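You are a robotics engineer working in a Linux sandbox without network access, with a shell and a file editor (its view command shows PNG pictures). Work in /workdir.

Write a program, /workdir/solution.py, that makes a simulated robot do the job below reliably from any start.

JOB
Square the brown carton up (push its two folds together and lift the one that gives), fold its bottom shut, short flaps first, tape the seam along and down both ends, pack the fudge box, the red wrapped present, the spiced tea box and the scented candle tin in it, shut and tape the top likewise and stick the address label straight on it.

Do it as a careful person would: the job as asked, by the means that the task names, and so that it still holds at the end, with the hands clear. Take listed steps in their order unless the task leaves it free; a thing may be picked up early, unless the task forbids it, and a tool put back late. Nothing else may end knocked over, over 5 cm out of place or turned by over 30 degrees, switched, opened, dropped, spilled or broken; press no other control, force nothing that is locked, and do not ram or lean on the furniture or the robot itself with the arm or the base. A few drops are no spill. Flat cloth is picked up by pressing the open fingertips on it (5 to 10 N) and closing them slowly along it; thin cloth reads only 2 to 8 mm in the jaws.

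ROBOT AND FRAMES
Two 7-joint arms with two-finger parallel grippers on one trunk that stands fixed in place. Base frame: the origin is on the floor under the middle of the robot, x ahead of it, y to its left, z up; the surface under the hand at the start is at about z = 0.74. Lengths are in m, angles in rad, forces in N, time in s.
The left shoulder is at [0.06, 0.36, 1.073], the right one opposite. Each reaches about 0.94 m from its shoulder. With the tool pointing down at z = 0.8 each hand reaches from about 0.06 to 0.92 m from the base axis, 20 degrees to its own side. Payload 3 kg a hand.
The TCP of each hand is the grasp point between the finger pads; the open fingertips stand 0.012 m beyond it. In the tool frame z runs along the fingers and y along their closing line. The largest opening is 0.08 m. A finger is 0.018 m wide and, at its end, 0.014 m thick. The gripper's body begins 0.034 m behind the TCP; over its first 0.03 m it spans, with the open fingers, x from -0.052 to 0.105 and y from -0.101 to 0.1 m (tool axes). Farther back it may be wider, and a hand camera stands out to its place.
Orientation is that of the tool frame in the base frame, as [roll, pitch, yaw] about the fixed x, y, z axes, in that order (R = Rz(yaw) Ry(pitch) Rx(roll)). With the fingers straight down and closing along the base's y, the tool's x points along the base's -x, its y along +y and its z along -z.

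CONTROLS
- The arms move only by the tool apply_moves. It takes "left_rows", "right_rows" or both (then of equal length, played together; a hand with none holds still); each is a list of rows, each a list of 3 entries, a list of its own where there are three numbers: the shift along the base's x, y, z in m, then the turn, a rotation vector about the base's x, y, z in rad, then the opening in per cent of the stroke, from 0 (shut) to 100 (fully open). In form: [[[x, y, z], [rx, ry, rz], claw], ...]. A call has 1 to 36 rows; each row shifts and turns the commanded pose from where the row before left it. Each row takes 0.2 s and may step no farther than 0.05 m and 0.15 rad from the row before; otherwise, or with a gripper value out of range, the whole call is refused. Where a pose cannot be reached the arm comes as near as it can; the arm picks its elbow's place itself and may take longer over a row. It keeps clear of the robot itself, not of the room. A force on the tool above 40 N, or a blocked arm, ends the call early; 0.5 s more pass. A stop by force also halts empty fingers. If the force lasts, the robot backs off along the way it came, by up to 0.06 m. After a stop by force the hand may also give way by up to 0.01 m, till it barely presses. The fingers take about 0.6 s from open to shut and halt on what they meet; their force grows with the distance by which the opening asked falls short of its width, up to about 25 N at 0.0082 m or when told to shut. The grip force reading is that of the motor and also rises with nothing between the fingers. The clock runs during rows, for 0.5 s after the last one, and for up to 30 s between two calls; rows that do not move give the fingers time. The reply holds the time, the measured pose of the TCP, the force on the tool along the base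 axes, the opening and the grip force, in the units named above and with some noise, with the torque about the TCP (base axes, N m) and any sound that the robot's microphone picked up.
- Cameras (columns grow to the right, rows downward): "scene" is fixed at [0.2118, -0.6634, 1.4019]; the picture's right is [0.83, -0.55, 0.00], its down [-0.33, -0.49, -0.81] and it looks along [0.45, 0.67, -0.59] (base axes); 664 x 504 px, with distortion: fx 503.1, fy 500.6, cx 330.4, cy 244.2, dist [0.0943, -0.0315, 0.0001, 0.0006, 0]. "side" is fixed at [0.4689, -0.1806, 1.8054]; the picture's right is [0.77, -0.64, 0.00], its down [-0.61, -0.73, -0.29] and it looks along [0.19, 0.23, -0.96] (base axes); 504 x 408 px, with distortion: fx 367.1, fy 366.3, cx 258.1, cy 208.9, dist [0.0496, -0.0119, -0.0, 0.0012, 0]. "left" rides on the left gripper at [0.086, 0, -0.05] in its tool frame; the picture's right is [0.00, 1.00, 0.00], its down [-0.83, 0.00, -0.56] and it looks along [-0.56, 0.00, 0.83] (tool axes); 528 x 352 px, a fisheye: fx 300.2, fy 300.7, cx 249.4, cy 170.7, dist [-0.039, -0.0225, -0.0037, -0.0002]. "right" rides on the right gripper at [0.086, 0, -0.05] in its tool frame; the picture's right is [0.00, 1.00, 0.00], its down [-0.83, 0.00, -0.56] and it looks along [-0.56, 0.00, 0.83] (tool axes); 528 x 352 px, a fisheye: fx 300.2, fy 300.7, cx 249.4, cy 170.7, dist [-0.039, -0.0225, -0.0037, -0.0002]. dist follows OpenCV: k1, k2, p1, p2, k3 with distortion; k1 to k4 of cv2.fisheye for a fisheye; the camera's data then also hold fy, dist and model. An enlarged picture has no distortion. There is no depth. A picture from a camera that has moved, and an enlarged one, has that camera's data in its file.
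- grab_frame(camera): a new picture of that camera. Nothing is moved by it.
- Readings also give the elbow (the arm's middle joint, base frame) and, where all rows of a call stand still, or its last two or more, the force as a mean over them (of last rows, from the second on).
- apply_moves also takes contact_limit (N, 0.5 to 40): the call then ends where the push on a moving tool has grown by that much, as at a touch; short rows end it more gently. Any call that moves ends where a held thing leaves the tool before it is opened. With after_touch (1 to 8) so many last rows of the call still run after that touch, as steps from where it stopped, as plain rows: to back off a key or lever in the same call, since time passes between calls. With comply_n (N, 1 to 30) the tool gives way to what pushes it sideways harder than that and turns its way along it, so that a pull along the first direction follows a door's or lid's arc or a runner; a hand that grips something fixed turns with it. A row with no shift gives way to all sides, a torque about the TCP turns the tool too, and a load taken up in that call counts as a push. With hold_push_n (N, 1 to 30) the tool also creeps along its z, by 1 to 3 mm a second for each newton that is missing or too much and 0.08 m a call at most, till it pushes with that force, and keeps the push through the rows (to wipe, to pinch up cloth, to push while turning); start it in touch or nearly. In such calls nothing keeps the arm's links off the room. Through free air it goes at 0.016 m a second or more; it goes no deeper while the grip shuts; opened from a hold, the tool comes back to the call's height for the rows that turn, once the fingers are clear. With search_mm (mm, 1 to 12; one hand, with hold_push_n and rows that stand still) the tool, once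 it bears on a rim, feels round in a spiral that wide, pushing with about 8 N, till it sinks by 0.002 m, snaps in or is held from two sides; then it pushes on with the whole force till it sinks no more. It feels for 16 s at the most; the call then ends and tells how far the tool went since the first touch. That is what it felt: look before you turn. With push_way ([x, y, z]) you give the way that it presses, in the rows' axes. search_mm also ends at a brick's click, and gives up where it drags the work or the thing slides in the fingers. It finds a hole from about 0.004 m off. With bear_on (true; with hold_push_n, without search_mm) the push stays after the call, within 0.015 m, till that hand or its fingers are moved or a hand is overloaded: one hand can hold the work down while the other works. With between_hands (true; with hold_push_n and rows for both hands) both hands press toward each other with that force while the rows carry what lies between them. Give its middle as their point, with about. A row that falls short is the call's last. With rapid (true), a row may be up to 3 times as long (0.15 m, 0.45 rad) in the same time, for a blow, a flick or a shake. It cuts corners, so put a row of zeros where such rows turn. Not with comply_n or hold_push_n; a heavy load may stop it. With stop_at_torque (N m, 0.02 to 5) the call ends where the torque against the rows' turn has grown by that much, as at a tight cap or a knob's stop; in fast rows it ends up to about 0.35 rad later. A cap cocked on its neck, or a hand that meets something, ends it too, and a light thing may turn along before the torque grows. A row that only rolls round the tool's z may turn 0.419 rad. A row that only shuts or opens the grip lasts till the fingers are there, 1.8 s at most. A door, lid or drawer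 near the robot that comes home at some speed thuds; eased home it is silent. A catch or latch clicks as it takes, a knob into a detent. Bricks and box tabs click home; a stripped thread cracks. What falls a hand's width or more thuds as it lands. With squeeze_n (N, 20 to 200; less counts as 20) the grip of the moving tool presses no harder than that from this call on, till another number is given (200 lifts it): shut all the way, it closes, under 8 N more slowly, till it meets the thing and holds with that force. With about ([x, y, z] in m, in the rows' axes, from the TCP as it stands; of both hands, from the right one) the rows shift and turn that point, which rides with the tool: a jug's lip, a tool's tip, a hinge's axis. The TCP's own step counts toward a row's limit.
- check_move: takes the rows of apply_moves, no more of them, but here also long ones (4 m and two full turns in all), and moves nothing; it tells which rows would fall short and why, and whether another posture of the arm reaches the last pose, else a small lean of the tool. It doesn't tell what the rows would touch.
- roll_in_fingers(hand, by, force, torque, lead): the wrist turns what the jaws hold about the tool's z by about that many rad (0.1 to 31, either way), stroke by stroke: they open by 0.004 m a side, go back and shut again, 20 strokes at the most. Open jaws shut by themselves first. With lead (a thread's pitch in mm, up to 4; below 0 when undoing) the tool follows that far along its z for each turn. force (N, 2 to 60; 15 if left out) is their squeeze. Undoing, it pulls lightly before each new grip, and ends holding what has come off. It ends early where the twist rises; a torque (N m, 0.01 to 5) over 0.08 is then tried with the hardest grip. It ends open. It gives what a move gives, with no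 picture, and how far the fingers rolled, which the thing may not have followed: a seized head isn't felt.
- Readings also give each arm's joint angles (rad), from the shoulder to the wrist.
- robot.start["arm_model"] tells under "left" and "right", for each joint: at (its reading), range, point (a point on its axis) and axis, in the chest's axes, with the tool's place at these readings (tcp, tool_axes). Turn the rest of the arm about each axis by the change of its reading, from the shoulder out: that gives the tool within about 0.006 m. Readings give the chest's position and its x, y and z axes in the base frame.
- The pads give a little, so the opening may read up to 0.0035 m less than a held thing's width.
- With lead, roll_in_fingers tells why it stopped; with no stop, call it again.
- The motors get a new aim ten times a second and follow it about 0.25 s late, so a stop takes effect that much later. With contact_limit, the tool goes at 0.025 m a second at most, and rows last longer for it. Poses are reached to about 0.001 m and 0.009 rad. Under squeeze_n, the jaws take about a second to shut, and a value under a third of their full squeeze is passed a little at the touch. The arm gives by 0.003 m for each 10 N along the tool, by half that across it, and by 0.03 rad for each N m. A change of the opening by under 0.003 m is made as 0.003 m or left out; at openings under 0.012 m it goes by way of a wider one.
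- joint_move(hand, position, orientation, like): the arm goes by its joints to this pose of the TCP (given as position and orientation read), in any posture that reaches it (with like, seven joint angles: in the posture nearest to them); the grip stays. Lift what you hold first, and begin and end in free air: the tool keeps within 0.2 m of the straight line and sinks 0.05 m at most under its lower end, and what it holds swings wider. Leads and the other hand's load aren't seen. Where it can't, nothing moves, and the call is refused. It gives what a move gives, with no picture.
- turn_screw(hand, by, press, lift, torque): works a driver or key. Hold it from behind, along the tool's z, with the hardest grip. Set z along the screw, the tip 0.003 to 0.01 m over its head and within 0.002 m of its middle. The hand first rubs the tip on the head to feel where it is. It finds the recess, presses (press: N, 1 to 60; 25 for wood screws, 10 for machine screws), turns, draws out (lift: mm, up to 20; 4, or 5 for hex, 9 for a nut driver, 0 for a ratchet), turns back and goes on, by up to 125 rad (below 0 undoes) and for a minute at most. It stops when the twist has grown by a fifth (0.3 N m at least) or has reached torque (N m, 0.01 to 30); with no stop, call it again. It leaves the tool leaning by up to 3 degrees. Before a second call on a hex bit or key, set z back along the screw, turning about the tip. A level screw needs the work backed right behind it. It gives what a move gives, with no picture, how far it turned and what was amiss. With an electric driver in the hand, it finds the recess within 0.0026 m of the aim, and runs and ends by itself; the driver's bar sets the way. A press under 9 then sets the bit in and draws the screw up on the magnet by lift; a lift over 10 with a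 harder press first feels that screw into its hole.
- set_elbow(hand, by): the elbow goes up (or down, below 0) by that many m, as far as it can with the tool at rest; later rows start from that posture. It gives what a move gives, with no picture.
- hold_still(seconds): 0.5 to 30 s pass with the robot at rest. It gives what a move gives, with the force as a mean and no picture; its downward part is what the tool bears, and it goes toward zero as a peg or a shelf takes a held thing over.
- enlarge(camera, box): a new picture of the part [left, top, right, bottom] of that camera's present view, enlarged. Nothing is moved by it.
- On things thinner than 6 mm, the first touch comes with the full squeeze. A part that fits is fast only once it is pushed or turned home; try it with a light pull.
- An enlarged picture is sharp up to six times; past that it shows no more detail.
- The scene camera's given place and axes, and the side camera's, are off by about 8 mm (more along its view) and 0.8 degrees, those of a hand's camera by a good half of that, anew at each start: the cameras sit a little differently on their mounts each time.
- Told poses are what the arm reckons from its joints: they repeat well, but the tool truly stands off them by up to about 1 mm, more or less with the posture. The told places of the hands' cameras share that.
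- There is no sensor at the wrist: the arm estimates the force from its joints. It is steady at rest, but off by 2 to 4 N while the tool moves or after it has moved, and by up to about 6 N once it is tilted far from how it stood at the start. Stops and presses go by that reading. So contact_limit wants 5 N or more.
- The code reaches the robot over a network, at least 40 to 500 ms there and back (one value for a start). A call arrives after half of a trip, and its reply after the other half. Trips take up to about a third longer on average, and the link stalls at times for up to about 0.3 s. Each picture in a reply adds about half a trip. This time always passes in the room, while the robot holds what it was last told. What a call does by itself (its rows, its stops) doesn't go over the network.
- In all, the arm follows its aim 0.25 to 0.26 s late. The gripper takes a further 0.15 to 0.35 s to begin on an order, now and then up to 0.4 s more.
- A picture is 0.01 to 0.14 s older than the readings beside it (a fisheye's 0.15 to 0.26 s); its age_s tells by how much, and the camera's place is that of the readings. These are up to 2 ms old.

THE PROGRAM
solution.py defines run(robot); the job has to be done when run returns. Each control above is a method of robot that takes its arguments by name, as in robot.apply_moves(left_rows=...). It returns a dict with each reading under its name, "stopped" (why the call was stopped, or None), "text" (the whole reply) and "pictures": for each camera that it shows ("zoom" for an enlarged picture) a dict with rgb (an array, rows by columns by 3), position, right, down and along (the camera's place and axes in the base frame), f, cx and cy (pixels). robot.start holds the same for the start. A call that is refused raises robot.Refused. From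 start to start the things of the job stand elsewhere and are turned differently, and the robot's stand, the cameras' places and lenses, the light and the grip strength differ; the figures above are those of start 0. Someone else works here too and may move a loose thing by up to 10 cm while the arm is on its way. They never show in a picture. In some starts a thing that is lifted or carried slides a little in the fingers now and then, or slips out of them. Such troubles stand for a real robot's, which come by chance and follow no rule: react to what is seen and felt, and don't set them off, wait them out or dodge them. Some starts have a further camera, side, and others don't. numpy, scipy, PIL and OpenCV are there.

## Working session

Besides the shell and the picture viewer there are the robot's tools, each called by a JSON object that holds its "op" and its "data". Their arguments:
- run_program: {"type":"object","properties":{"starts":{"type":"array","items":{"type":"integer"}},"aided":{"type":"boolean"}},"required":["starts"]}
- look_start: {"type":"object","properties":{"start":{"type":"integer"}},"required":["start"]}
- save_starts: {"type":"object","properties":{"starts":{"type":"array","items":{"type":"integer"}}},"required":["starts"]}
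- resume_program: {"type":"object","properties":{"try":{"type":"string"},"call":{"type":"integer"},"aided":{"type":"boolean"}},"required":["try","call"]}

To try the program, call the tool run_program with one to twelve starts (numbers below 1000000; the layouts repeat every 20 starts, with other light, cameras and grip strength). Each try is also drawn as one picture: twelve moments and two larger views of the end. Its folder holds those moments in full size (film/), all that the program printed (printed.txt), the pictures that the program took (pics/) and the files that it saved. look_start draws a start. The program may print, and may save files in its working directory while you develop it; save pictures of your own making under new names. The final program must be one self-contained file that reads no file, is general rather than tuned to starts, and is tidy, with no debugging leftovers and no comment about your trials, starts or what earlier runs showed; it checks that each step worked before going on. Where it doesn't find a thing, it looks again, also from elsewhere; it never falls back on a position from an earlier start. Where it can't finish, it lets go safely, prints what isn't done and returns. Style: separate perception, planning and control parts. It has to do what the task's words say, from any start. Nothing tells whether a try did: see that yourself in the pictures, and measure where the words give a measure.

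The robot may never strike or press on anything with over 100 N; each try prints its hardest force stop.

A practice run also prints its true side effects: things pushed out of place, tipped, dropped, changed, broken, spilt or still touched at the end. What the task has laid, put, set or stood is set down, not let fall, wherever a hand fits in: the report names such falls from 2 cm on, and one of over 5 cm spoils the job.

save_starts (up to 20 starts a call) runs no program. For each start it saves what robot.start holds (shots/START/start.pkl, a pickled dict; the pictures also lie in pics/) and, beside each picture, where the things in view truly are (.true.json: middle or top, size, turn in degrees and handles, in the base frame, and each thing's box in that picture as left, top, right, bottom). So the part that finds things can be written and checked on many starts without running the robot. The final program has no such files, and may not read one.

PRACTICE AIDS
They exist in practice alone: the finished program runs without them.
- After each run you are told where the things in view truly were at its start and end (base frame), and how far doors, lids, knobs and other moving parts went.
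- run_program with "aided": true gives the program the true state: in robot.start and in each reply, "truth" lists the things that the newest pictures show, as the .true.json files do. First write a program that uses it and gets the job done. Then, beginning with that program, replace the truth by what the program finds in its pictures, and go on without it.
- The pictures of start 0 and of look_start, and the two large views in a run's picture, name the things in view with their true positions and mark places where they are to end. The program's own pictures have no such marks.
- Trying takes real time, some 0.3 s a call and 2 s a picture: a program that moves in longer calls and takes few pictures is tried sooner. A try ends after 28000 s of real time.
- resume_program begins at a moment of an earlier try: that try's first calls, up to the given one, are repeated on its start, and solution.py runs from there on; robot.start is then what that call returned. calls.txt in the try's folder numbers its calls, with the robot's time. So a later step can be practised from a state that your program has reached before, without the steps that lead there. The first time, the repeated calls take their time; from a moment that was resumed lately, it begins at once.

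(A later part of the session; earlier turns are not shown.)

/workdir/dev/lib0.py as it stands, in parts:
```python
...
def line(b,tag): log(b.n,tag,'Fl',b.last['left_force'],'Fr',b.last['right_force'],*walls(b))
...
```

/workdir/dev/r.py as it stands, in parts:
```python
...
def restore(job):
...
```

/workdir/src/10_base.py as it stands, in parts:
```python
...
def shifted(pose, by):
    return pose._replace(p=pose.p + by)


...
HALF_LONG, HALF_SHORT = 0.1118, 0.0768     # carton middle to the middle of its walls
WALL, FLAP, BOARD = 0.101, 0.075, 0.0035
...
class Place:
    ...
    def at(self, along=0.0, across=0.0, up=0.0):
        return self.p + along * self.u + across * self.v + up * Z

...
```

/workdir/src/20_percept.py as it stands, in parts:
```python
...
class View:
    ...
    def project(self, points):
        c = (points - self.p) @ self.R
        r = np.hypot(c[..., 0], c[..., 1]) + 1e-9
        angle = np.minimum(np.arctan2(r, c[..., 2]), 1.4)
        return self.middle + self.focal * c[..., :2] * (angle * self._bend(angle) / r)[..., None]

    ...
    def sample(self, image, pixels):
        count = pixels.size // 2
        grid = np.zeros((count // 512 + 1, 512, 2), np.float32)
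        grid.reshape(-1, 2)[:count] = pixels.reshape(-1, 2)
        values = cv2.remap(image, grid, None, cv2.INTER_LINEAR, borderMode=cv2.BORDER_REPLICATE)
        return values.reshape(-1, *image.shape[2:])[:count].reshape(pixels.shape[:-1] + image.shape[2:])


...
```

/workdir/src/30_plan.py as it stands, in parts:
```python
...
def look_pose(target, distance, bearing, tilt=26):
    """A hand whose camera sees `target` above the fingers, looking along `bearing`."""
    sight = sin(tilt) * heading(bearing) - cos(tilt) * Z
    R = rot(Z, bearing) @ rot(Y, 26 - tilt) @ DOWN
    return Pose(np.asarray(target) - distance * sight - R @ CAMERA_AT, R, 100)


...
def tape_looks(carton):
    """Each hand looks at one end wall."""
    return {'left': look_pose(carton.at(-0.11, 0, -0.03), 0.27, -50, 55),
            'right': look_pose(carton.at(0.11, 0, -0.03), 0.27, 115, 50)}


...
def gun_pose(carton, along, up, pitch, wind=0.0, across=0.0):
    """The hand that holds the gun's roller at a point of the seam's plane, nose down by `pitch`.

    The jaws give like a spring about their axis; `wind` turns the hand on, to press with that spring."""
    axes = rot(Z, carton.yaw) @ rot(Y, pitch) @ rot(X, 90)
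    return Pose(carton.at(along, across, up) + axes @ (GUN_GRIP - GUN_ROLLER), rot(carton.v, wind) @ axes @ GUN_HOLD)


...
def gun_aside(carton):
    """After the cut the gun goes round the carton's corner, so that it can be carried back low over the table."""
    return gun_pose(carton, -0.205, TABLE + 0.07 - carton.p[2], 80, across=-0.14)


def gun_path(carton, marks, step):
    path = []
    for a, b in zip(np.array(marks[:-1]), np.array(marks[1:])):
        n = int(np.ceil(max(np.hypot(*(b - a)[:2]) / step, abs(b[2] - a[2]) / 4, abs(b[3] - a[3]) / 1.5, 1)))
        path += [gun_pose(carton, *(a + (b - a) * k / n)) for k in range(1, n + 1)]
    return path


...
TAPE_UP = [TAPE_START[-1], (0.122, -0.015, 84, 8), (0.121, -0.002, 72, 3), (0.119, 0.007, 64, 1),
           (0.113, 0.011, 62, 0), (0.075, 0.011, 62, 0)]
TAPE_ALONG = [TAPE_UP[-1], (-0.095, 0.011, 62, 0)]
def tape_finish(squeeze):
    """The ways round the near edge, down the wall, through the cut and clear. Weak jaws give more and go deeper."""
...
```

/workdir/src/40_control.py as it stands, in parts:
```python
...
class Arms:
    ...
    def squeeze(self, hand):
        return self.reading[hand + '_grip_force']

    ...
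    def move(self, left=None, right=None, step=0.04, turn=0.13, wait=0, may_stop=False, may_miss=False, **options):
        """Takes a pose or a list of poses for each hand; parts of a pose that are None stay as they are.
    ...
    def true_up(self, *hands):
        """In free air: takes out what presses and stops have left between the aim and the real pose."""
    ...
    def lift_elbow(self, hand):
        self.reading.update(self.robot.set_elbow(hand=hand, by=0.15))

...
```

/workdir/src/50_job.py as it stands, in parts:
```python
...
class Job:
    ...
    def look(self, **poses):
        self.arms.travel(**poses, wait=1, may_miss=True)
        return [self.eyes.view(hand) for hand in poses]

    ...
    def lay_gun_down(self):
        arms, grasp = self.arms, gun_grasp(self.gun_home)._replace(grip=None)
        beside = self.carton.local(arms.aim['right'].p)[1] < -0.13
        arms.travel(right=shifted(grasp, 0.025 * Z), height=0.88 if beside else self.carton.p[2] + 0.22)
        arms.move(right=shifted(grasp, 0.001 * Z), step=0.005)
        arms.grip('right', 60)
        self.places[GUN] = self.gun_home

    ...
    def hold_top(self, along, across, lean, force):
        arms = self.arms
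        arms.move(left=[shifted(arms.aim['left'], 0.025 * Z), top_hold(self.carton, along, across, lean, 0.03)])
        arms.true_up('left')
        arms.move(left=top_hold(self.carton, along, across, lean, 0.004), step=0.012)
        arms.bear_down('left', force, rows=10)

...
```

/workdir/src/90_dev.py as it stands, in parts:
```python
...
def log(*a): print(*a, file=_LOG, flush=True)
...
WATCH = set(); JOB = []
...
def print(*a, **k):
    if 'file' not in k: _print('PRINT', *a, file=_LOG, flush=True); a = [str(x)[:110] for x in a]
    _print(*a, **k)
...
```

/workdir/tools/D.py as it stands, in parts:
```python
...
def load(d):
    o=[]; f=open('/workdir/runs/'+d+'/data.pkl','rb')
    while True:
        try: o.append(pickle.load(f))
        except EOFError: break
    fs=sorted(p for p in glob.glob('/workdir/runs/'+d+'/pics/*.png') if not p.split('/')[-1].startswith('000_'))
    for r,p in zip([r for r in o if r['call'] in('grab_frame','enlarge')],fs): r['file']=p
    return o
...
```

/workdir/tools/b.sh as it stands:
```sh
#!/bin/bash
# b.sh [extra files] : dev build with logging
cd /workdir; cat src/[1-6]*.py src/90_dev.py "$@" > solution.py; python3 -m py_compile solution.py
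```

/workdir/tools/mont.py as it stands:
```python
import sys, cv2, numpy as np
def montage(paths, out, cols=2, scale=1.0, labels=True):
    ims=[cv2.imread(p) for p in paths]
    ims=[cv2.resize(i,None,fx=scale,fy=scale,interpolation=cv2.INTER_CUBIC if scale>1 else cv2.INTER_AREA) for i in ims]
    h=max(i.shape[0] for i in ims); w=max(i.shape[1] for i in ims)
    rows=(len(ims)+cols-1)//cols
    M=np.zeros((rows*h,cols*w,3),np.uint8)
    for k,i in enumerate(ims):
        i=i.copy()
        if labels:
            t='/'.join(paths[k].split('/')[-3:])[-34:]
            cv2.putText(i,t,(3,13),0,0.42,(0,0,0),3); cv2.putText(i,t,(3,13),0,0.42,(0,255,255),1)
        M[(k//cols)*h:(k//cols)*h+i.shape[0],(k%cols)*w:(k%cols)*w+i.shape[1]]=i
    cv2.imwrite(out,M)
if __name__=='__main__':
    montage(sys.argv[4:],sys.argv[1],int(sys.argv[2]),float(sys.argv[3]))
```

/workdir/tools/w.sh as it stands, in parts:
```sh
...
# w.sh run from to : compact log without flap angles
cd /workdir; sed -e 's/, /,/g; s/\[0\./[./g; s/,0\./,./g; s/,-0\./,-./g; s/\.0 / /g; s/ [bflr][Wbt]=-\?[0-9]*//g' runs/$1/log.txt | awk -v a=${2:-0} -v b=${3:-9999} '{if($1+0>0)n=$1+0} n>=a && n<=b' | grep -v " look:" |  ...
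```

```bash
cd /workdir && sed -e 's/ [bflr][Wbt]=-\?[0-9]*//g; s/| C.*t90 gun/gun/' runs/087_start56/log.txt | cut -c1-150 | paste -sd' ' | sed 's/ DEPTH/ D/g; s/ \([0-9][0-9][0-9] t[0-9]\)/\n\1/g' | cut -c1-170 | tail -12; ls start0/pics; ls view | head -50
```

```text
292 t676 main:1777 L[3, 1, 20] o49.6 R[-12, 3, -7] o22.4 q0.43 g31 gun[0.341, -0.049, 0.895] y-9.0 t90 D -0.019
293 t677 main:1777 L[3, 1, 20] o49.6 R[-12, 2, -6] o22.4 q0.27 g32 gun[0.34, -0.049, 0.892] y-9.0 t90 D -0.023
294 t678 main:1777 L[3, 1, 20] o49.6 R[-12, 2, -8] o22.4 q0.17 g31 gun[0.34, -0.049, 0.888] y-9.0 t90 heard: rip D -0.027
295 t679 main:1777 L[2, 1, 21] o49.6 R[-9, 2, -7] o22.4 q0.49 g31 gun[0.34, -0.049, 0.884] y-9.0 t90 D -0.031
296 t680 main:1777 L[2, 2, 21] o49.6 R[-11, 2, -7] o22.4 q0.44 g32 gun[0.34, -0.049, 0.88] y-9.0 t90 D -0.035
297 t680 main:1777 L[3, 2, 20] o49.6 R[-12, 2, -8] o22.4 q0.25 g31 gun[0.341, -0.049, 0.876] y-9.0 t90 heard: snap, rip D -0.038
298 t681 main:1777 L[3, 1, 21] o49.6 R[-10, 2, -7] o22.4 q0.37 g31 gun[0.34, -0.049, 0.873] y-9.0 t90 D -0.042
299 t682 main:1777 L[3, 1, 20] o49.6 R[-12, 2, -7] o22.4 q0.44 g31 gun[0.341, -0.048, 0.869] y-9.0 t90 D -0.046
300 t683 main:1777 L[3, 1, 20] o49.6 R[-12, 2, -6] o22.4 q0.37 g31 gun[0.341, -0.049, 0.865] y-9.0 t90 D -0.05
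301 t684 main:1777 L[3, 0, 20] o49.6 R[-12, 2, -7] o22.4 q0.19 g32 gun[0.34, -0.049, 0.861] y-9.0 t90 heard: rip D -0.054
302 t687 main:1778 L[3, 0, 20] o49.6 R[-8, 1, -6] o22.1 q0.15 g31 gun[0.414, -0.061, 0.922] y-9.0 t90
303 t693 main:1778 L[3, 1, 20] o49.6 R[-2, 0, -9] o22.1 q-0.34 g31 gun[0.379, -0.055, 0.939] y-9.0 t90 heard: snap
000_left.json
000_left.png
000_right.json
000_right.png
000_scene.json
000_scene.png
000_side.json
000_side.png
a.png
b.png
m.png
```

```bash
cd /workdir && N=$(grep "fetch_gun:1437" runs/082_start46/log.txt | head -1 | cut -d' ' -f1); echo $N; python3 tools/res.py 082_start46 $N > dev/r.py
cat > dev/t6.py <<'E'
Z0 = -0.078; LOW = -0.092
def main(job, steps):
    restore(job); self = job; arms, carton = job.arms, job.carton; WATCH.add('red tape gun')
    arms.aim['right'] = arms.aim['right']._replace(grip=0); arms.aim['left'] = arms.aim['left']._replace(grip=90)
    ready = (0.142, Z0, 86, 0); start = [ready, (0.122, Z0, 86, 0), (0.122, Z0, 86, 8)]
    arms.move(right=gun_pose(carton, 0.158, -0.03, 86), step=0.025)
    arms.move(right=gun_pose(carton, *ready), step=0.01)
    arms.true_up('right')
    arms.move(right=gun_path(carton, start, 0.003), wait=2)
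    for z in np.arange(Z0 + 0.006, -0.02, 0.006): arms.move(right=gun_pose(carton, 0.122, z, 86, 8)); log('DEPTH', round(z, 3))
    arms.move(right=gun_path(carton, TAPE_UP[1:], 0.005), wait=2)
    self.hold_top(0, 0.058, 40, 16)
    arms.move(right=gun_path(carton, TAPE_ALONG, 0.008), wait=2)
    self.hold_top(0.065, 0.005, 26, 20)
    over, down, cut, leave = tape_finish(arms.squeeze('right'))
    arms.move(right=gun_path(carton, over, 0.004), wait=2)
    for z in np.arange(-0.008, LOW, -0.006): arms.move(right=gun_pose(carton, down[1][0], z, 11)); log('DEPTH', round(z, 3))
E
tools/b.sh dev/r.py dev/t6.py; cat > tools/x.sh <<'E'
#!/bin/bash
cd /workdir; sed -e 's/ [bflr][Wbt]=-\?[0-9]*//g; s/| C.*t90 gun/gun/; s/L\[[^]]*\] o[0-9.]* //' runs/$1/log.txt | cut -c1-150 | paste -sd' ' | sed 's/ DEPTH/ D/g; s/ \([0-9][0-9]*[0-9] t[0-9]\)/\n\1/g' | cut -c1-170 | grep -E "${2:-heard}"
E
chmod +x tools/x.sh
```

```text
94
```

{"op": "resume_program", "data": {"try": "082_start46", "call": 91, "aided": true}}

```text
start 46: the program ran to its end; ended at 278 s after 38 calls; force stops 0; side effects: parcel front bottom is still touched; tape gun is still touched; picture: runs/088_start46/film.png
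truly, at the start (base frame, m): brown carton middle [0.644, -0.047, 0.742], turned -76.0 degrees; fudge box middle [0.637, 0.201, 0.761], turned -9.0 degrees; brown carton inside top [0.601, -0.058, 0.818], turned -76.0 degrees; red wrapped present middle [0.55, 0.305, 0.763], turned -7.0 degrees; spiced tea box middle [0.65, 0.292, 0.765], turned -4.0 degrees; scented candle tin middle [0.54, 0.212, 0.764], turned -97.0 degrees; address label middle [0.765, 0.223, 0.815], turned -107.0 degrees; brown carton back wall middle [0.679, -0.193, 0.751], turned to 178.0 degrees (shut 90.0, open 0.0); plywood mat middle [0.595, 0.252, 0.743], turned -97.0 degrees; brown carton right wall middle [0.687, -0.228, 0.744], turned to 2.0 degrees (shut 90.0, open 0.0); brown carton back bottom flap middle [0.593, -0.214, 0.751], turned to 0.0 degrees (shut 90.0, open 0.0); brown carton back top flap middle [0.765, -0.172, 0.751], turned to 0.0 degrees (shut 90.0, open 0.0); brown carton right bottom flap middle [0.605, -0.247, 0.744], turned to -0.0 degrees (shut 90.0, open 0.0); brown carton right top flap middle [0.77, -0.207, 0.744], turned to -0.0 degrees (shut 90.0, open 0.0); brown carton left wall middle [0.636, -0.013, 0.748], turned to 2.0 degrees (shut 90.0, open 0.0); brown carton front bottom flap middle [0.558, -0.068, 0.742], turned to 0.0 degrees (shut 90.0, open 0.0)
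truly, at the end (base frame, m): brown carton middle [0.63, -0.009, 0.866], turned 170.0 degrees; fudge box middle [0.637, 0.201, 0.761], turned -9.0 degrees; brown carton inside top [0.617, -0.085, 0.911], turned 170.0 degrees; red wrapped present middle [0.55, 0.305, 0.763], turned -7.0 degrees; spiced tea box middle [0.65, 0.292, 0.765], turned -4.0 degrees; scented candle tin middle [0.54, 0.212, 0.764], turned -97.0 degrees; address label middle [0.765, 0.223, 0.815], turned -107.0 degrees; brown carton left bottom flap middle [0.687, -0.095, 0.913], turned to 90.0 degrees (shut 90.0, open 0.0); red tape gun middle [0.364, -0.018, 0.909], turned -13.0 degrees; brown carton front bottom flap middle [0.624, -0.047, 0.917], turned to 90.3 degrees (shut 90.0, open 0.0); brown carton left wall middle [0.724, -0.103, 0.866], turned to 87.4 degrees (shut 90.0, open 0.0); brown carton back bottom flap middle [0.604, -0.122, 0.917], turned to 90.2 degrees (shut 90.0, open 0.0); brown carton back wall middle [0.597, -0.159, 0.866], turned to 92.6 degrees (shut 90.0, open 0.0); brown carton right bottom flap middle [0.541, -0.073, 0.913], turned to 90.0 degrees (shut 90.0, open 0.0); brown carton left top flap middle [0.724, -0.103, 0.781], turned to -0.0 degrees (shut 90.0, open 0.0); brown carton front top flap middle [0.63, -0.009, 0.778], turned to -0.0 degrees (shut 90.0, open 0.0)
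truly, parts that move: brown carton back wall turns from 90 (shut) to 0 (open) degrees: 178 at the start, 45 to 178 on the way, 92.6 at the end; brown carton right wall turns from 90 (shut) to 0 (open) degrees: 2 at the start, 2 to 135 on the way, 87.4 at the end; brown carton back bottom flap turns from 90 (shut) to 0 (open) degrees: 0 at the start, -62.2 to 90.3 on the way, 90.2 at the end; brown carton back top flap turns from 90 (shut) to 0 (open) degrees: 0 at the start, -1.2 to 1.7 on the way, 1.7 at the end; brown carton right bottom flap turns from 90 (shut) to 0 (open) degrees: -0 at the start, -0 to 124.1 on the way, 90 at the end; brown carton right top flap turns from 90 (shut) to 0 (open) degrees: -0 at the start, -0 to 0.1 on the way, 0.1 at the end; brown carton left wall turns from 90 (shut) to 0 (open) degrees: 2 at the start, 2 to 135 on the way, 87.4 at the end; brown carton front bottom flap turns from 90 (shut) to 0 (open) degrees: 0 at the start, -79.2 to 90.3 on the way, 90.3 at the end
```

```bash
cd /workdir && tools/x.sh 088_start46 "heard|EXC|!!"
```

```text
102 t230 main:1766 R[10, 0, -7] o22.8 q-1.20 g44 gun[0.781, -0.097, 1.018] y-40.0 t88 heard: rip D -0.054
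104 t232 main:1766 R[9, -1, -7] o22.8 q-1.21 g44 gun[0.781, -0.097, 1.029] y-41.0 t88 heard: rip D -0.042
107 t234 main:1766 R[10, -2, -8] o22.8 q-1.13 g44 gun[0.78, -0.097, 1.047] y-40.0 t88 heard: rip D -0.024
108 t238 main:1767 R[2, 1, -6] o21.7 q0.38 g44 gun[0.667, -0.073, 1.084] y-15.0 t89 heard: rip
113 t252 main:1769 R[2, 2, -6] o21.7 q0.38 g44 gun[0.5, -0.043, 1.084] y-15.0 t89 heard: snap
```

{"op": "resume_program", "data": {"try": "082_start46", "call": 94, "aided": true}}

```text
start 46: the program ran to its end; ended at 282 s after 37 calls; force stops 0; side effects: parcel front bottom is still touched; tape gun is still touched; picture: runs/089_start46/film.png
truly, at the start (base frame, m): brown carton middle [0.644, -0.047, 0.742], turned -76.0 degrees; fudge box middle [0.637, 0.201, 0.761], turned -9.0 degrees; brown carton inside top [0.601, -0.058, 0.818], turned -76.0 degrees; red wrapped present middle [0.55, 0.305, 0.763], turned -7.0 degrees; spiced tea box middle [0.65, 0.292, 0.765], turned -4.0 degrees; scented candle tin middle [0.54, 0.212, 0.764], turned -97.0 degrees; address label middle [0.765, 0.223, 0.815], turned -107.0 degrees; brown carton back wall middle [0.679, -0.193, 0.751], turned to 178.0 degrees (shut 90.0, open 0.0); plywood mat middle [0.595, 0.252, 0.743], turned -97.0 degrees; brown carton right wall middle [0.687, -0.228, 0.744], turned to 2.0 degrees (shut 90.0, open 0.0); brown carton back bottom flap middle [0.593, -0.214, 0.751], turned to 0.0 degrees (shut 90.0, open 0.0); brown carton back top flap middle [0.765, -0.172, 0.751], turned to 0.0 degrees (shut 90.0, open 0.0); brown carton right bottom flap middle [0.605, -0.247, 0.744], turned to -0.0 degrees (shut 90.0, open 0.0); brown carton right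 top flap middle [0.77, -0.207, 0.744], turned to -0.0 degrees (shut 90.0, open 0.0); brown carton left wall middle [0.636, -0.013, 0.748], turned to 2.0 degrees (shut 90.0, open 0.0); brown carton front bottom flap middle [0.558, -0.068, 0.742], turned to 0.0 degrees (shut 90.0, open 0.0)
truly, at the end (base frame, m): brown carton middle [0.633, -0.011, 0.866], turned 170.0 degrees; fudge box middle [0.637, 0.201, 0.761], turned -9.0 degrees; brown carton inside top [0.62, -0.086, 0.911], turned 170.0 degrees; red wrapped present middle [0.55, 0.305, 0.763], turned -7.0 degrees; spiced tea box middle [0.65, 0.292, 0.765], turned -4.0 degrees; scented candle tin middle [0.54, 0.212, 0.764], turned -97.0 degrees; address label middle [0.765, 0.223, 0.815], turned -107.0 degrees; brown carton left bottom flap middle [0.689, -0.097, 0.913], turned to 90.0 degrees (shut 90.0, open 0.0); red tape gun middle [0.367, -0.04, 0.904], turned -11.0 degrees; brown carton front bottom flap middle [0.626, -0.048, 0.917], turned to 90.3 degrees (shut 90.0, open 0.0); brown carton left wall middle [0.727, -0.105, 0.866], turned to 87.5 degrees (shut 90.0, open 0.0); brown carton back bottom flap middle [0.607, -0.123, 0.917], turned to 90.2 degrees (shut 90.0, open 0.0); brown carton back wall middle [0.6, -0.161, 0.866], turned to 92.5 degrees (shut 90.0, open 0.0); brown carton right bottom flap middle [0.544, -0.074, 0.913], turned to 90.0 degrees (shut 90.0, open 0.0); brown carton left top flap middle [0.727, -0.105, 0.781], turned to -0.0 degrees (shut 90.0, open 0.0); brown carton front top flap middle [0.633, -0.011, 0.778], turned to 1.0 degrees (shut 90.0, open 0.0)
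truly, parts that move: brown carton back wall turns from 90 (shut) to 0 (open) degrees: 178 at the start, 92.4 to 178 on the way, 92.5 at the end; brown carton right wall turns from 90 (shut) to 0 (open) degrees: 2 at the start, 2 to 87.6 on the way, 87.5 at the end; brown carton back bottom flap turns from 90 (shut) to 0 (open) degrees: 0 at the start, 0 to 90.3 on the way, 90.2 at the end; brown carton back top flap turns from 90 (shut) to 0 (open) degrees: 0 at the start, 0 to 0 on the way, 0 at the end; brown carton right bottom flap turns from 90 (shut) to 0 (open) degrees: -0 at the start, -0 to 90 on the way, 90 at the end; brown carton right top flap turns from 90 (shut) to 0 (open) degrees: -0 at the start, -0 to 0.1 on the way, 0.1 at the end; brown carton left wall turns from 90 (shut) to 0 (open) degrees: 2 at the start, 2 to 87.6 on the way, 87.5 at the end; brown carton front bottom flap turns from 90 (shut) to 0 (open) degrees: 0 at the start, 0 to 90.3 on the way, 90.3 at the end
```

```bash
cd /workdir && tools/x.sh 089_start46 "heard|EXC|!!"; tools/x.sh 089_start46 . | tail -2
```

```text
102 t236 main:1766 R[9, 0, -8] o23.6 q-0.99 g44 gun[0.777, -0.117, 1.013] y-25.0 t89 heard: rip D -0.048
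104 t238 main:1766 R[10, 0, -9] o23.6 q-0.99 g44 gun[0.777, -0.117, 1.025] y-25.0 t89 heard: rip D -0.036
107 t244 main:1767 R[2, 1, 2] o22.0 q-0.33 g44 gun[0.667, -0.094, 1.079] y-12.0 t89 heard: rip, rip, rip
112 t258 main:1769 R[3, 2, 3] o22.0 q-0.56 g44 gun[0.5, -0.064, 1.079] y-11.0 t90 heard: rip, rip, rip, rip
117 t270 main:1772 R[-4, 4, -7] o22.0 q0.76 g45 gun[0.366, -0.04, 0.987] y-11.0 t90 heard: rip
119 t272 main:1773 R[-6, 4, -8] o22.0 q0.74 g44 gun[0.367, -0.04, 0.976] y-11.0 t90 heard: rip D -0.014
123 t275 main:1773 R[-5, 3, -6] o22.0 q0.91 g44 gun[0.367, -0.04, 0.951] y-11.0 t90 heard: rip D -0.038
130 t281 main:1773 R[-4, 3, -6] o22.0 q0.81 g44 gun[0.367, -0.04, 0.91] y-11.0 t90 D -0.08
131 t282 main:1773 R[-5, 4, -6] o22.0 q0.85 g44 gun[0.367, -0.04, 0.904] y-11.0 t90 D -0.086
```

```bash
cd /workdir && cat /tmp/w.py; cat /tmp/c.py
```

```text
import sys; sys.path.insert(0,'/workdir/tools'); from Q import *
import re
rows=[]
for d in sys.argv[1:]:
    F,V=qsetup(d)
    L=open('/workdir/runs/%s/log.txt'%d).read().split('===== 10')[0]
    m=re.findall(r'SEE carton .*\] \[ *(\S+) +(\S+) +(\S+) *\] y(\S+) s(\S+) \[90, 90, 90, 90',L)[-1]; m=[float(x) for x in m]
    c=Carton(m[:3],m[3],m[4]); ims=[]
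    for end,hand,b in((-1,'left',-50),(1,'right',115)):
        fs=[f for f in F if f.endswith(hand+'.png') and abs(np.degrees(np.arctan2(*json.load(open(f[:-3]+'json'))['along'][1::-1]))-b)<1.5]
        v=V(fs[-1]); a,z=np.meshgrid(np.arange(-0.045,0.045,0.0004),np.arange(0.008,-0.108,-0.0004))
        P=c.at(end*(HALF_LONG+BOARD/2))+a[...,None]*c.v+z[...,None]*Z
        col=v.sample(cv2.GaussianBlur(v.colour,(0,0),0.7),v.project(P)); o=col[...,:2].sum(-1); o-=np.median(o[60:230,:30])
        g=cv2.applyColorMap(np.uint8(np.clip(o/0.9*255+20,0,255)),cv2.COLORMAP_TURBO)
        for k in range(0,101,20): cv2.line(g,(0,int(20+k*2.5)),(12,int(20+k*2.5)),(255,255,255),1)
        cv2.putText(g,d[-2:]+' '+('near' if end<0 else 'far'),(16,14),0,0.45,(255,255,255),1); ims.append(g)
    rows+=ims
rows+=[rows[0]*0]*(-len(rows)%6)
cv2.imwrite('/tmp/m.png',np.vstack([np.hstack(rows[i:i+6]) for i in range(0,len(rows),6)]))
import sys,cv2,glob,json,numpy as np
# crop the near-end looks of runs
ims=[]
for d in sys.argv[1:]:
    for f in sorted(glob.glob('/workdir/runs/%s/pics/*left.json'%d)):
        j=json.load(open(f)); a=np.array(j['along'])
        if abs(a[2]+0.574)<0.45 and abs(np.degrees(np.arctan2(a[1],a[0]))+50)<2.5:
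            im=cv2.imread(f[:-4]+'png')[60:200,170:370]; im=cv2.resize(im,None,fx=1.5,fy=1.5,interpolation=cv2.INTER_CUBIC)
            cv2.putText(im,d[-2:]+' '+f[-13:-10],(3,13),0,0.45,(0,255,255),1); ims.append(im)
ims+=[ims[0]*0]*(-len(ims)%5)
cv2.imwrite('/tmp/m.png',np.vstack([np.hstack(ims[i:i+5]) for i in range(0,len(ims),5)]))
```

```bash
cd /workdir && cat > dev/t6.py <<'E'
Z0 = -0.078; LOW = -0.086
def walls(job):
    c = job.carton; vs = job.look(**tape_looks(c)); ims = []
    for end, v in zip((-1, 1), vs):
        a, z = np.meshgrid(np.arange(-0.045, 0.045, 0.0004), np.arange(0.008, -0.108, -0.0004))
        P = c.at(end * (HALF_LONG + BOARD / 2)) + a[..., None] * c.v + z[..., None] * Z
        col = v.sample(cv2.GaussianBlur(v.colour, (0, 0), 0.7), v.project(P)); o = col[..., :2].sum(-1); o -= np.median(o[60:230, :30])
        g = cv2.applyColorMap(np.uint8(np.clip(o / 0.9 * 255 + 20, 0, 255)), cv2.COLORMAP_TURBO)
        for k in range(0, 101, 10): cv2.line(g, (0, int(20 + k * 2.5)), (12 + 10 * (k % 50 == 0), int(20 + k * 2.5)), (255, 255, 255), 1)
        ims.append(g)
    cv2.imwrite('walls.png', np.hstack(ims))
def main(job, steps):
    restore(job); self = job; arms, carton = job.arms, job.carton; WATCH.add('red tape gun')
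    arms.aim['right'] = arms.aim['right']._replace(grip=0); arms.aim['left'] = arms.aim['left']._replace(grip=90)
    ready = (0.142, Z0, 86, 0); start = [ready, (0.122, Z0, 86, 0), (0.122, Z0, 86, 8)]
    arms.move(right=gun_pose(carton, 0.158, -0.03, 86), step=0.025)
    arms.move(right=gun_pose(carton, *ready), step=0.01)
    arms.true_up('right')
    arms.move(right=gun_path(carton, start, 0.003), wait=2)
    for z in np.arange(Z0 + 0.006, -0.02, 0.006): arms.move(right=gun_pose(carton, 0.122, z, 86, 8)); log('DEPTH', round(z, 3))
    arms.move(right=gun_path(carton, TAPE_UP[1:], 0.005), wait=2)
    self.hold_top(0, 0.058, 40, 16)
    arms.move(right=gun_path(carton, TAPE_ALONG, 0.008), wait=2)
    self.hold_top(0.065, 0.005, 26, 20)
    over, down, cut, leave = tape_finish(arms.squeeze('right'))
    arms.move(right=gun_path(carton, over, 0.004), wait=2)
    for z in np.arange(-0.008, LOW - 0.001, -0.006): arms.move(right=gun_pose(carton, down[1][0], z, 11)); log('DEPTH', round(z, 3))
    cut = [(down[1][0], z, 11, 0), (-0.122, z, 35, 0), (-0.1235, z, 51, 0)]; leave = [cut[-1], (-0.145, z, 58, 0), (-0.235, -0.05, 80, 0)]
    for marks in (cut, leave): arms.move(right=gun_path(carton, marks, 0.005), wait=2)
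    arms.lift_elbow('right')
    arms.move(left=shifted(arms.aim['left'], 0.04 * Z), right=gun_aside(carton), step=0.025)
    job.lay_gun_down(); walls(job)
E
tools/b.sh dev/r.py dev/t6.py
```

```text
(no output)
```

{"op": "resume_program", "data": {"try": "082_start46", "call": 94, "aided": true}}

```text
start 46: the program ran to its end; ended at 310 s after 49 calls; force stops 0; side effects: none; picture: runs/090_start46/film.png
truly, at the start (base frame, m): brown carton middle [0.644, -0.047, 0.742], turned -76.0 degrees; fudge box middle [0.637, 0.201, 0.761], turned -9.0 degrees; brown carton inside top [0.601, -0.058, 0.818], turned -76.0 degrees; red wrapped present middle [0.55, 0.305, 0.763], turned -7.0 degrees; spiced tea box middle [0.65, 0.292, 0.765], turned -4.0 degrees; scented candle tin middle [0.54, 0.212, 0.764], turned -97.0 degrees; address label middle [0.765, 0.223, 0.815], turned -107.0 degrees; brown carton back wall middle [0.679, -0.193, 0.751], turned to 178.0 degrees (shut 90.0, open 0.0); plywood mat middle [0.595, 0.252, 0.743], turned -97.0 degrees; brown carton right wall middle [0.687, -0.228, 0.744], turned to 2.0 degrees (shut 90.0, open 0.0); brown carton back bottom flap middle [0.593, -0.214, 0.751], turned to 0.0 degrees (shut 90.0, open 0.0); brown carton back top flap middle [0.765, -0.172, 0.751], turned to 0.0 degrees (shut 90.0, open 0.0); brown carton right bottom flap middle [0.605, -0.247, 0.744], turned to -0.0 degrees (shut 90.0, open 0.0); brown carton right top flap middle [0.77, -0.207, 0.744], turned to -0.0 degrees (shut 90.0, open 0.0); brown carton left wall middle [0.636, -0.013, 0.748], turned to 2.0 degrees (shut 90.0, open 0.0); brown carton front bottom flap middle [0.558, -0.068, 0.742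], turned to 0.0 degrees (shut 90.0, open 0.0)
truly, at the end (base frame, m): brown carton middle [0.631, -0.01, 0.866], turned 171.0 degrees; fudge box middle [0.637, 0.201, 0.761], turned -9.0 degrees; brown carton inside top [0.619, -0.086, 0.911], turned 171.0 degrees; red wrapped present middle [0.55, 0.305, 0.763], turned -7.0 degrees; spiced tea box middle [0.65, 0.292, 0.765], turned -4.0 degrees; scented candle tin middle [0.54, 0.212, 0.764], turned -97.0 degrees; address label middle [0.765, 0.223, 0.815], turned -107.0 degrees; brown carton left bottom flap middle [0.689, -0.096, 0.913], turned to 90.0 degrees (shut 90.0, open 0.0); brown carton right bottom flap middle [0.543, -0.075, 0.913], turned to 90.0 degrees (shut 90.0, open 0.0); brown carton right wall middle [0.506, -0.068, 0.866], turned to 87.6 degrees (shut 90.0, open 0.0); brown carton left wall middle [0.726, -0.104, 0.866], turned to 87.6 degrees (shut 90.0, open 0.0); brown carton back bottom flap middle [0.607, -0.123, 0.917], turned to 90.2 degrees (shut 90.0, open 0.0); brown carton front bottom flap middle [0.625, -0.048, 0.917], turned to 90.3 degrees (shut 90.0, open 0.0); brown carton back wall middle [0.601, -0.161, 0.866], turned to 92.4 degrees (shut 90.0, open 0.0); brown carton right top flap middle [0.506, -0.067, 0.782], turned to 0.1 degrees (shut 90.0, open 0.0); brown carton left top flap middle [0.726, -0.104, 0.782], turned to -0.0 degrees (shut 90.0, open 0.0)
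truly, parts that move: brown carton back wall turns from 90 (shut) to 0 (open) degrees: 178 at the start, 92.4 to 178 on the way, 92.4 at the end; brown carton right wall turns from 90 (shut) to 0 (open) degrees: 2 at the start, 2 to 87.6 on the way, 87.6 at the end; brown carton back bottom flap turns from 90 (shut) to 0 (open) degrees: 0 at the start, 0 to 90.3 on the way, 90.2 at the end; brown carton back top flap turns from 90 (shut) to 0 (open) degrees: 0 at the start, 0 to 0 on the way, 0 at the end; brown carton right bottom flap turns from 90 (shut) to 0 (open) degrees: -0 at the start, -0 to 90 on the way, 90 at the end; brown carton right top flap turns from 90 (shut) to 0 (open) degrees: -0 at the start, -0 to 0.1 on the way, 0.1 at the end; brown carton left wall turns from 90 (shut) to 0 (open) degrees: 2 at the start, 2 to 87.6 on the way, 87.6 at the end; brown carton front bottom flap turns from 90 (shut) to 0 (open) degrees: 0 at the start, 0 to 90.3 on the way, 90.3 at the end
```

```bash
cd /workdir && tools/x.sh 090_start46 "snap|EXC|!!"; sed -i 's/^Z0 = .*/Z0 = -0.030; LOW = -0.032/' dev/t6.py; tools/b.sh dev/r.py dev/t6.py
```

```text
133 t291 main:1785 R[1, 2, -7] o22.0 q0.36 g44 gun[0.407, -0.048, 1.013] y-15.0 t89 heard: snap
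```

{"op": "resume_program", "data": {"try": "082_start46", "call": 94, "aided": true}}

```text
start 46: the program ran to its end; ended at 295 s after 32 calls; force stops 0; side effects: none; picture: runs/091_start46/film.png
truly, at the start (base frame, m): brown carton middle [0.644, -0.047, 0.742], turned -76.0 degrees; fudge box middle [0.637, 0.201, 0.761], turned -9.0 degrees; brown carton inside top [0.601, -0.058, 0.818], turned -76.0 degrees; red wrapped present middle [0.55, 0.305, 0.763], turned -7.0 degrees; spiced tea box middle [0.65, 0.292, 0.765], turned -4.0 degrees; scented candle tin middle [0.54, 0.212, 0.764], turned -97.0 degrees; address label middle [0.765, 0.223, 0.815], turned -107.0 degrees; brown carton back wall middle [0.679, -0.193, 0.751], turned to 178.0 degrees (shut 90.0, open 0.0); plywood mat middle [0.595, 0.252, 0.743], turned -97.0 degrees; brown carton right wall middle [0.687, -0.228, 0.744], turned to 2.0 degrees (shut 90.0, open 0.0); brown carton back bottom flap middle [0.593, -0.214, 0.751], turned to 0.0 degrees (shut 90.0, open 0.0); brown carton back top flap middle [0.765, -0.172, 0.751], turned to 0.0 degrees (shut 90.0, open 0.0); brown carton right bottom flap middle [0.605, -0.247, 0.744], turned to -0.0 degrees (shut 90.0, open 0.0); brown carton right top flap middle [0.77, -0.207, 0.744], turned to -0.0 degrees (shut 90.0, open 0.0); brown carton left wall middle [0.636, -0.013, 0.748], turned to 2.0 degrees (shut 90.0, open 0.0); brown carton front bottom flap middle [0.558, -0.068, 0.742], turned to 0.0 degrees (shut 90.0, open 0.0)
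truly, at the end (base frame, m): brown carton middle [0.632, -0.01, 0.866], turned 170.0 degrees; fudge box middle [0.637, 0.201, 0.761], turned -9.0 degrees; brown carton inside top [0.619, -0.086, 0.911], turned 170.0 degrees; red wrapped present middle [0.55, 0.305, 0.763], turned -7.0 degrees; spiced tea box middle [0.65, 0.292, 0.765], turned -4.0 degrees; scented candle tin middle [0.54, 0.212, 0.764], turned -97.0 degrees; address label middle [0.765, 0.223, 0.815], turned -107.0 degrees; brown carton left bottom flap middle [0.689, -0.097, 0.913], turned to 90.0 degrees (shut 90.0, open 0.0); brown carton right bottom flap middle [0.543, -0.074, 0.913], turned to 90.0 degrees (shut 90.0, open 0.0); brown carton right wall middle [0.506, -0.066, 0.866], turned to 87.5 degrees (shut 90.0, open 0.0); brown carton left wall middle [0.726, -0.105, 0.866], turned to 87.5 degrees (shut 90.0, open 0.0); brown carton back bottom flap middle [0.606, -0.123, 0.917], turned to 90.2 degrees (shut 90.0, open 0.0); brown carton front bottom flap middle [0.625, -0.048, 0.917], turned to 90.3 degrees (shut 90.0, open 0.0); brown carton back wall middle [0.599, -0.161, 0.866], turned to 92.5 degrees (shut 90.0, open 0.0); brown carton right top flap middle [0.506, -0.066, 0.782], turned to 0.1 degrees (shut 90.0, open 0.0); brown carton left top flap middle [0.726, -0.105, 0.782], turned to -0.0 degrees (shut 90.0, open 0.0)
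truly, parts that move: brown carton back wall turns from 90 (shut) to 0 (open) degrees: 178 at the start, 92.4 to 178 on the way, 92.5 at the end; brown carton right wall turns from 90 (shut) to 0 (open) degrees: 2 at the start, 2 to 87.6 on the way, 87.5 at the end; brown carton back bottom flap turns from 90 (shut) to 0 (open) degrees: 0 at the start, 0 to 90.3 on the way, 90.2 at the end; brown carton back top flap turns from 90 (shut) to 0 (open) degrees: 0 at the start, 0 to 0 on the way, 0 at the end; brown carton right bottom flap turns from 90 (shut) to 0 (open) degrees: -0 at the start, -0 to 90 on the way, 90 at the end; brown carton right top flap turns from 90 (shut) to 0 (open) degrees: -0 at the start, -0 to 0.1 on the way, 0.1 at the end; brown carton left wall turns from 90 (shut) to 0 (open) degrees: 2 at the start, 2 to 87.5 on the way, 87.5 at the end; brown carton front bottom flap turns from 90 (shut) to 0 (open) degrees: 0 at the start, 0 to 90.3 on the way, 90.3 at the end
```

```bash
cd /workdir && tools/x.sh 091_start46 "heard|EXC|!!"; python3 tools/mont.py /tmp/m.png 2 1 runs/090_start46/walls.png runs/091_start46/walls.png
```

```text
97 t231 main:1775 R[10, 0, -6] o23.6 q-1.09 g44 gun[0.777, -0.117, 1.032] y-22.0 t89 heard: rip
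99 t236 main:1777 R[2, -1, 2] o22.0 q-0.28 g44 gun[0.667, -0.094, 1.079] y-12.0 t89 heard: rip, rip
104 t250 main:1779 R[3, 1, 3] o22.0 q-0.50 g44 gun[0.5, -0.064, 1.078] y-11.0 t90 heard: rip, rip, rip, rip
109 t263 main:1782 R[-4, 3, -5] o22.0 q0.62 g44 gun[0.365, -0.04, 0.987] y-11.0 t90 heard: rip
111 t265 main:1783 R[-6, 3, -6] o22.0 q1.04 g44 gun[0.366, -0.04, 0.976] y-11.0 t90 heard: rip D -0.014
114 t267 main:1783 R[-4, 3, -6] o22.0 q0.82 g44 gun[0.367, -0.04, 0.958] y-11.0 t90 heard: rip D -0.032
115 t270 main:1785 R[0, 2, -7] o22.0 q0.68 g44 gun[0.443, -0.054, 1.025] y-12.0 t90 heard: rip, snap
```

View /tmp/m.png

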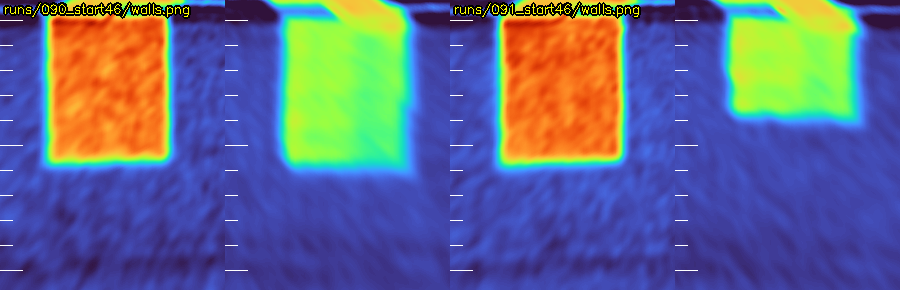

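```bash
cd /workdir && find runs -name '*zoom*.png' | head; python3 - <<'E'
import json,glob
f=sorted(glob.glob('/workdir/shots/0/**/*scene*.true.json',recursive=True)+glob.glob('/workdir/shots/0/*scene*.true.json'))
print(f)
if f:
    j=json.load(open(f[0])); 
    for t in (j if isinstance(j,list) else j.get('things',j)): print(str(t)[:260])
E
```

```text
runs/026_start9/pics/190_zoom.png
runs/026_start9/pics/192_zoom.png
runs/026_start9/pics/195_zoom.png
runs/026_start9/pics/198_zoom.png
runs/031_start9/pics/235_zoom.png
runs/031_start9/pics/225_zoom.png
runs/007_start9/pics/007_zoom.png
runs/007_start9/pics/009_zoom.png
runs/007_start9/pics/006_zoom.png
runs/007_start9/pics/013_zoom.png
['/workdir/shots/0/pics/000_scene.true.json']
{'name': 'brown carton', 'centre': [0.653, -0.055, 0.742], 'size': [0.22, 0.101, 0.004], 'yaw': -70.0, 'tilt': 0, 'foot_top_z': [0.74, 0.743]}
{'name': 'fudge box', 'centre': [0.62, 0.207, 0.761], 'size': [0.075, 0.044, 0.03], 'yaw': -6.0, 'tilt': 0, 'foot_top_z': [0.746, 0.776], 'box': [244, 214, 282, 237]}
{'name': 'brown carton inside', 'top': [0.611, -0.07, 0.818], 'size': [0.208, 0.138], 'yaw': -70.0}
{'name': 'red wrapped present', 'centre': [0.528, 0.307, 0.763], 'size': [0.07, 0.046, 0.034], 'yaw': -4.0, 'tilt': 0, 'foot_top_z': [0.746, 0.78], 'box': [188, 199, 226, 228]}
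{'name': 'spiced tea box', 'centre': [0.628, 0.299, 0.765], 'size': [0.066, 0.046, 0.038], 'yaw': -1.0, 'tilt': 0, 'foot_top_z': [0.746, 0.784], 'box': [230, 188, 261, 217]}
{'name': 'scented candle tin', 'centre': [0.522, 0.213, 0.764], 'size': [0.052, 0.052, 0.037], 'yaw': -94.0, 'tilt': 0, 'foot_top_z': [0.746, 0.783], 'box': [208, 220, 234, 247]}
{'name': 'address label', 'centre': [0.736, 0.219, 0.815], 'size': [0.076, 0.114, 0.0], 'yaw': -101.0, 'tilt': 0, 'foot_top_z': [0.814, 0.816], 'box': [276, 182, 296, 199]}
{'name': 'brown carton back bottom flap', 'centre': [0.622, -0.226, 0.751], 'handles': [[0.607, -0.27, 0.751]], 'moves': 'turns', 'axis': [0.35, -0.94, 0.0], 'pivot': [0.658, -0.213, 0.751], 'now': 0.0, 'shut_open': [90.0, 0.0], 'box': [319, 308, 450, 395]}
{'name': 'brown carton front bottom flap', 'centre': [0.57, -0.086, 0.742], 'handles': [[0.529, -0.063, 0.742]], 'moves': 'turns', 'axis': [-0.35, 0.94, 0.0], 'pivot': [0.605, -0.073, 0.742], 'now': 0.0, 'shut_open': [90.0, 0.0], 'box': [256, 299, 351, 354]}
{'name': 'brown carton right bottom flap', 'centre': [0.638, -0.258, 0.744], 'handles': [[0.602, -0.246, 0.744]], 'moves': 'turns', 'axis': [-0.35, 0.94, -0.03], 'pivot': [0.674, -0.245, 0.744], 'now': -0.0, 'shut_open': [90.0, 0.0], 'box': [353, 352, 450, 395
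{'name': 'brown carton left bottom flap', 'centre': [0.561, -0.052, 0.748], 'handles': [[0.541, -0.085, 0.749]], 'moves': 'turns', 'axis': [0.35, -0.94, 0.03], 'pivot': [0.597, -0.038, 0.748], 'now': 0.0, 'shut_open': [90.0, 0.0], 'box': [258, 277, 342, 330]}
{'name': 'plywood mat', 'centre': [0.575, 0.256, 0.743], 'size': [0.18, 0.19, 0.006], 'yaw': -94.0, 'tilt': 0, 'foot_top_z': [0.74, 0.746], 'box': [183, 203, 290, 259]}
{'name': 'brown carton back wall', 'centre': [0.705, -0.195, 0.751], 'moves': 'turns', 'axis': [-0.94, -0.35, 0.0], 'pivot': [0.744, -0.298, 0.749], 'now': 178.0, 'shut_open': [90.0, 0.0], 'box': [342, 279, 477, 365]}
{'name': 'brown carton right wall', 'centre': [0.718, -0.228, 0.744], 'moves': 'turns', 'axis': [-0.94, -0.35, 0.0], 'pivot': [0.691, -0.158, 0.743], 'now': 2.0, 'shut_open': [90.0, 0.0], 'box': [452, 332, 476, 365]}
{'name': 'brown carton left wall', 'centre': [0.641, -0.022, 0.748], 'moves': 'turns', 'axis': [-0.94, -0.35, 0.0], 'pivot': [0.667, -0.092, 0.749], 'now': 2.0, 'shut_open': [90.0, 0.0], 'box': [281, 255, 370, 306]}
{'name': 'red tape gun', 'centre': [0.648, -0.417, 0.769], 'size': [0.307, 0.125, 0.058], 'yaw': 10.0, 'tilt': 0, 'foot_top_z': [0.74, 0.798], 'handles': [[0.559, -0.451, 0.769]], 'box': [417, 358, 578, 511]}
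```

```bash
cd /workdir && ls runs/007_start9/pics/*zoom.png; python3 tools/mont.py /tmp/m.png 2 0.8 $(ls runs/007_start9/pics/*zoom.png | head -4); python3 - <<'E'
import cv2
a=cv2.imread('/workdir/runs/083_start66/film.png'); cv2.imwrite('/tmp/n.png',a[600:])
E
```

```text
runs/007_start9/pics/002_zoom.png
runs/007_start9/pics/003_zoom.png
runs/007_start9/pics/006_zoom.png
runs/007_start9/pics/007_zoom.png
runs/007_start9/pics/009_zoom.png
runs/007_start9/pics/013_zoom.png
```

View /tmp/m.png

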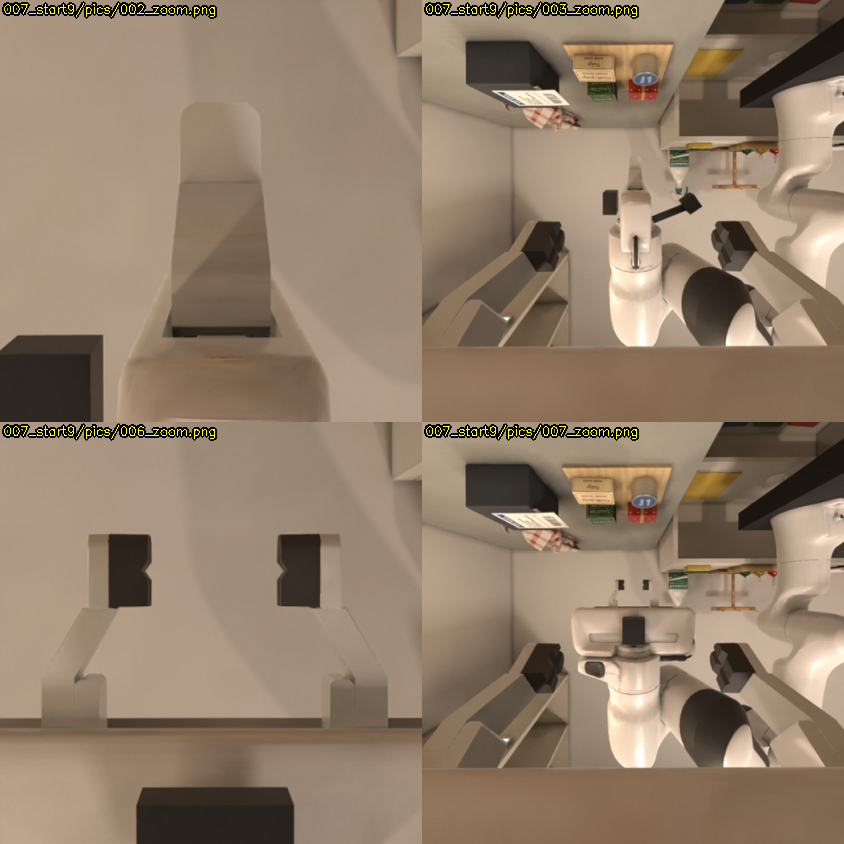

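View /tmp/n.png

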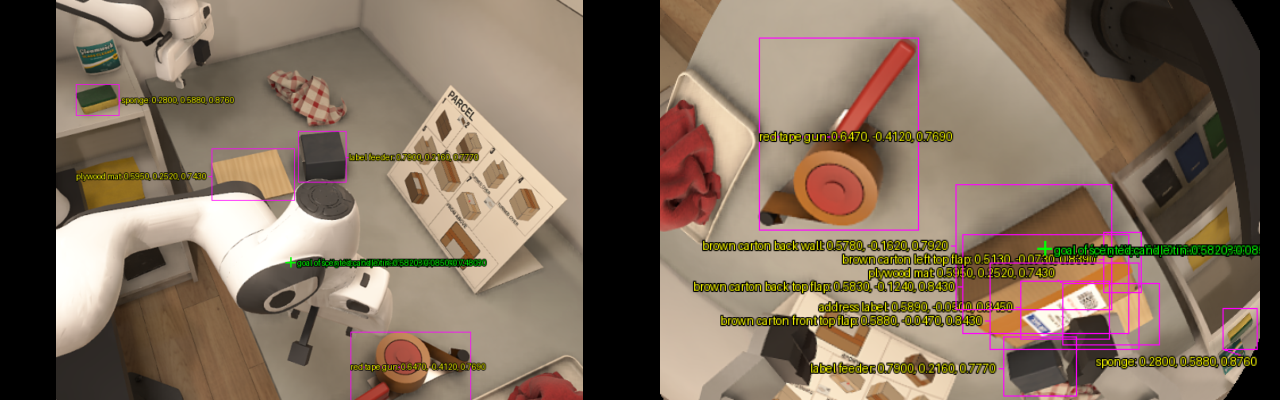

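```bash
cd /workdir && cat > dev/t7.py <<'E'
def main(job, steps):
    job.look(right=look_pose(np.array([1.03, -0.108, 0.873]), 0.36, 0, 62))
    job.arms.robot.enlarge(camera='right', box=[90, 20, 410, 270])
E
tools/b.sh dev/t7.py
```

```text
(no output)
```

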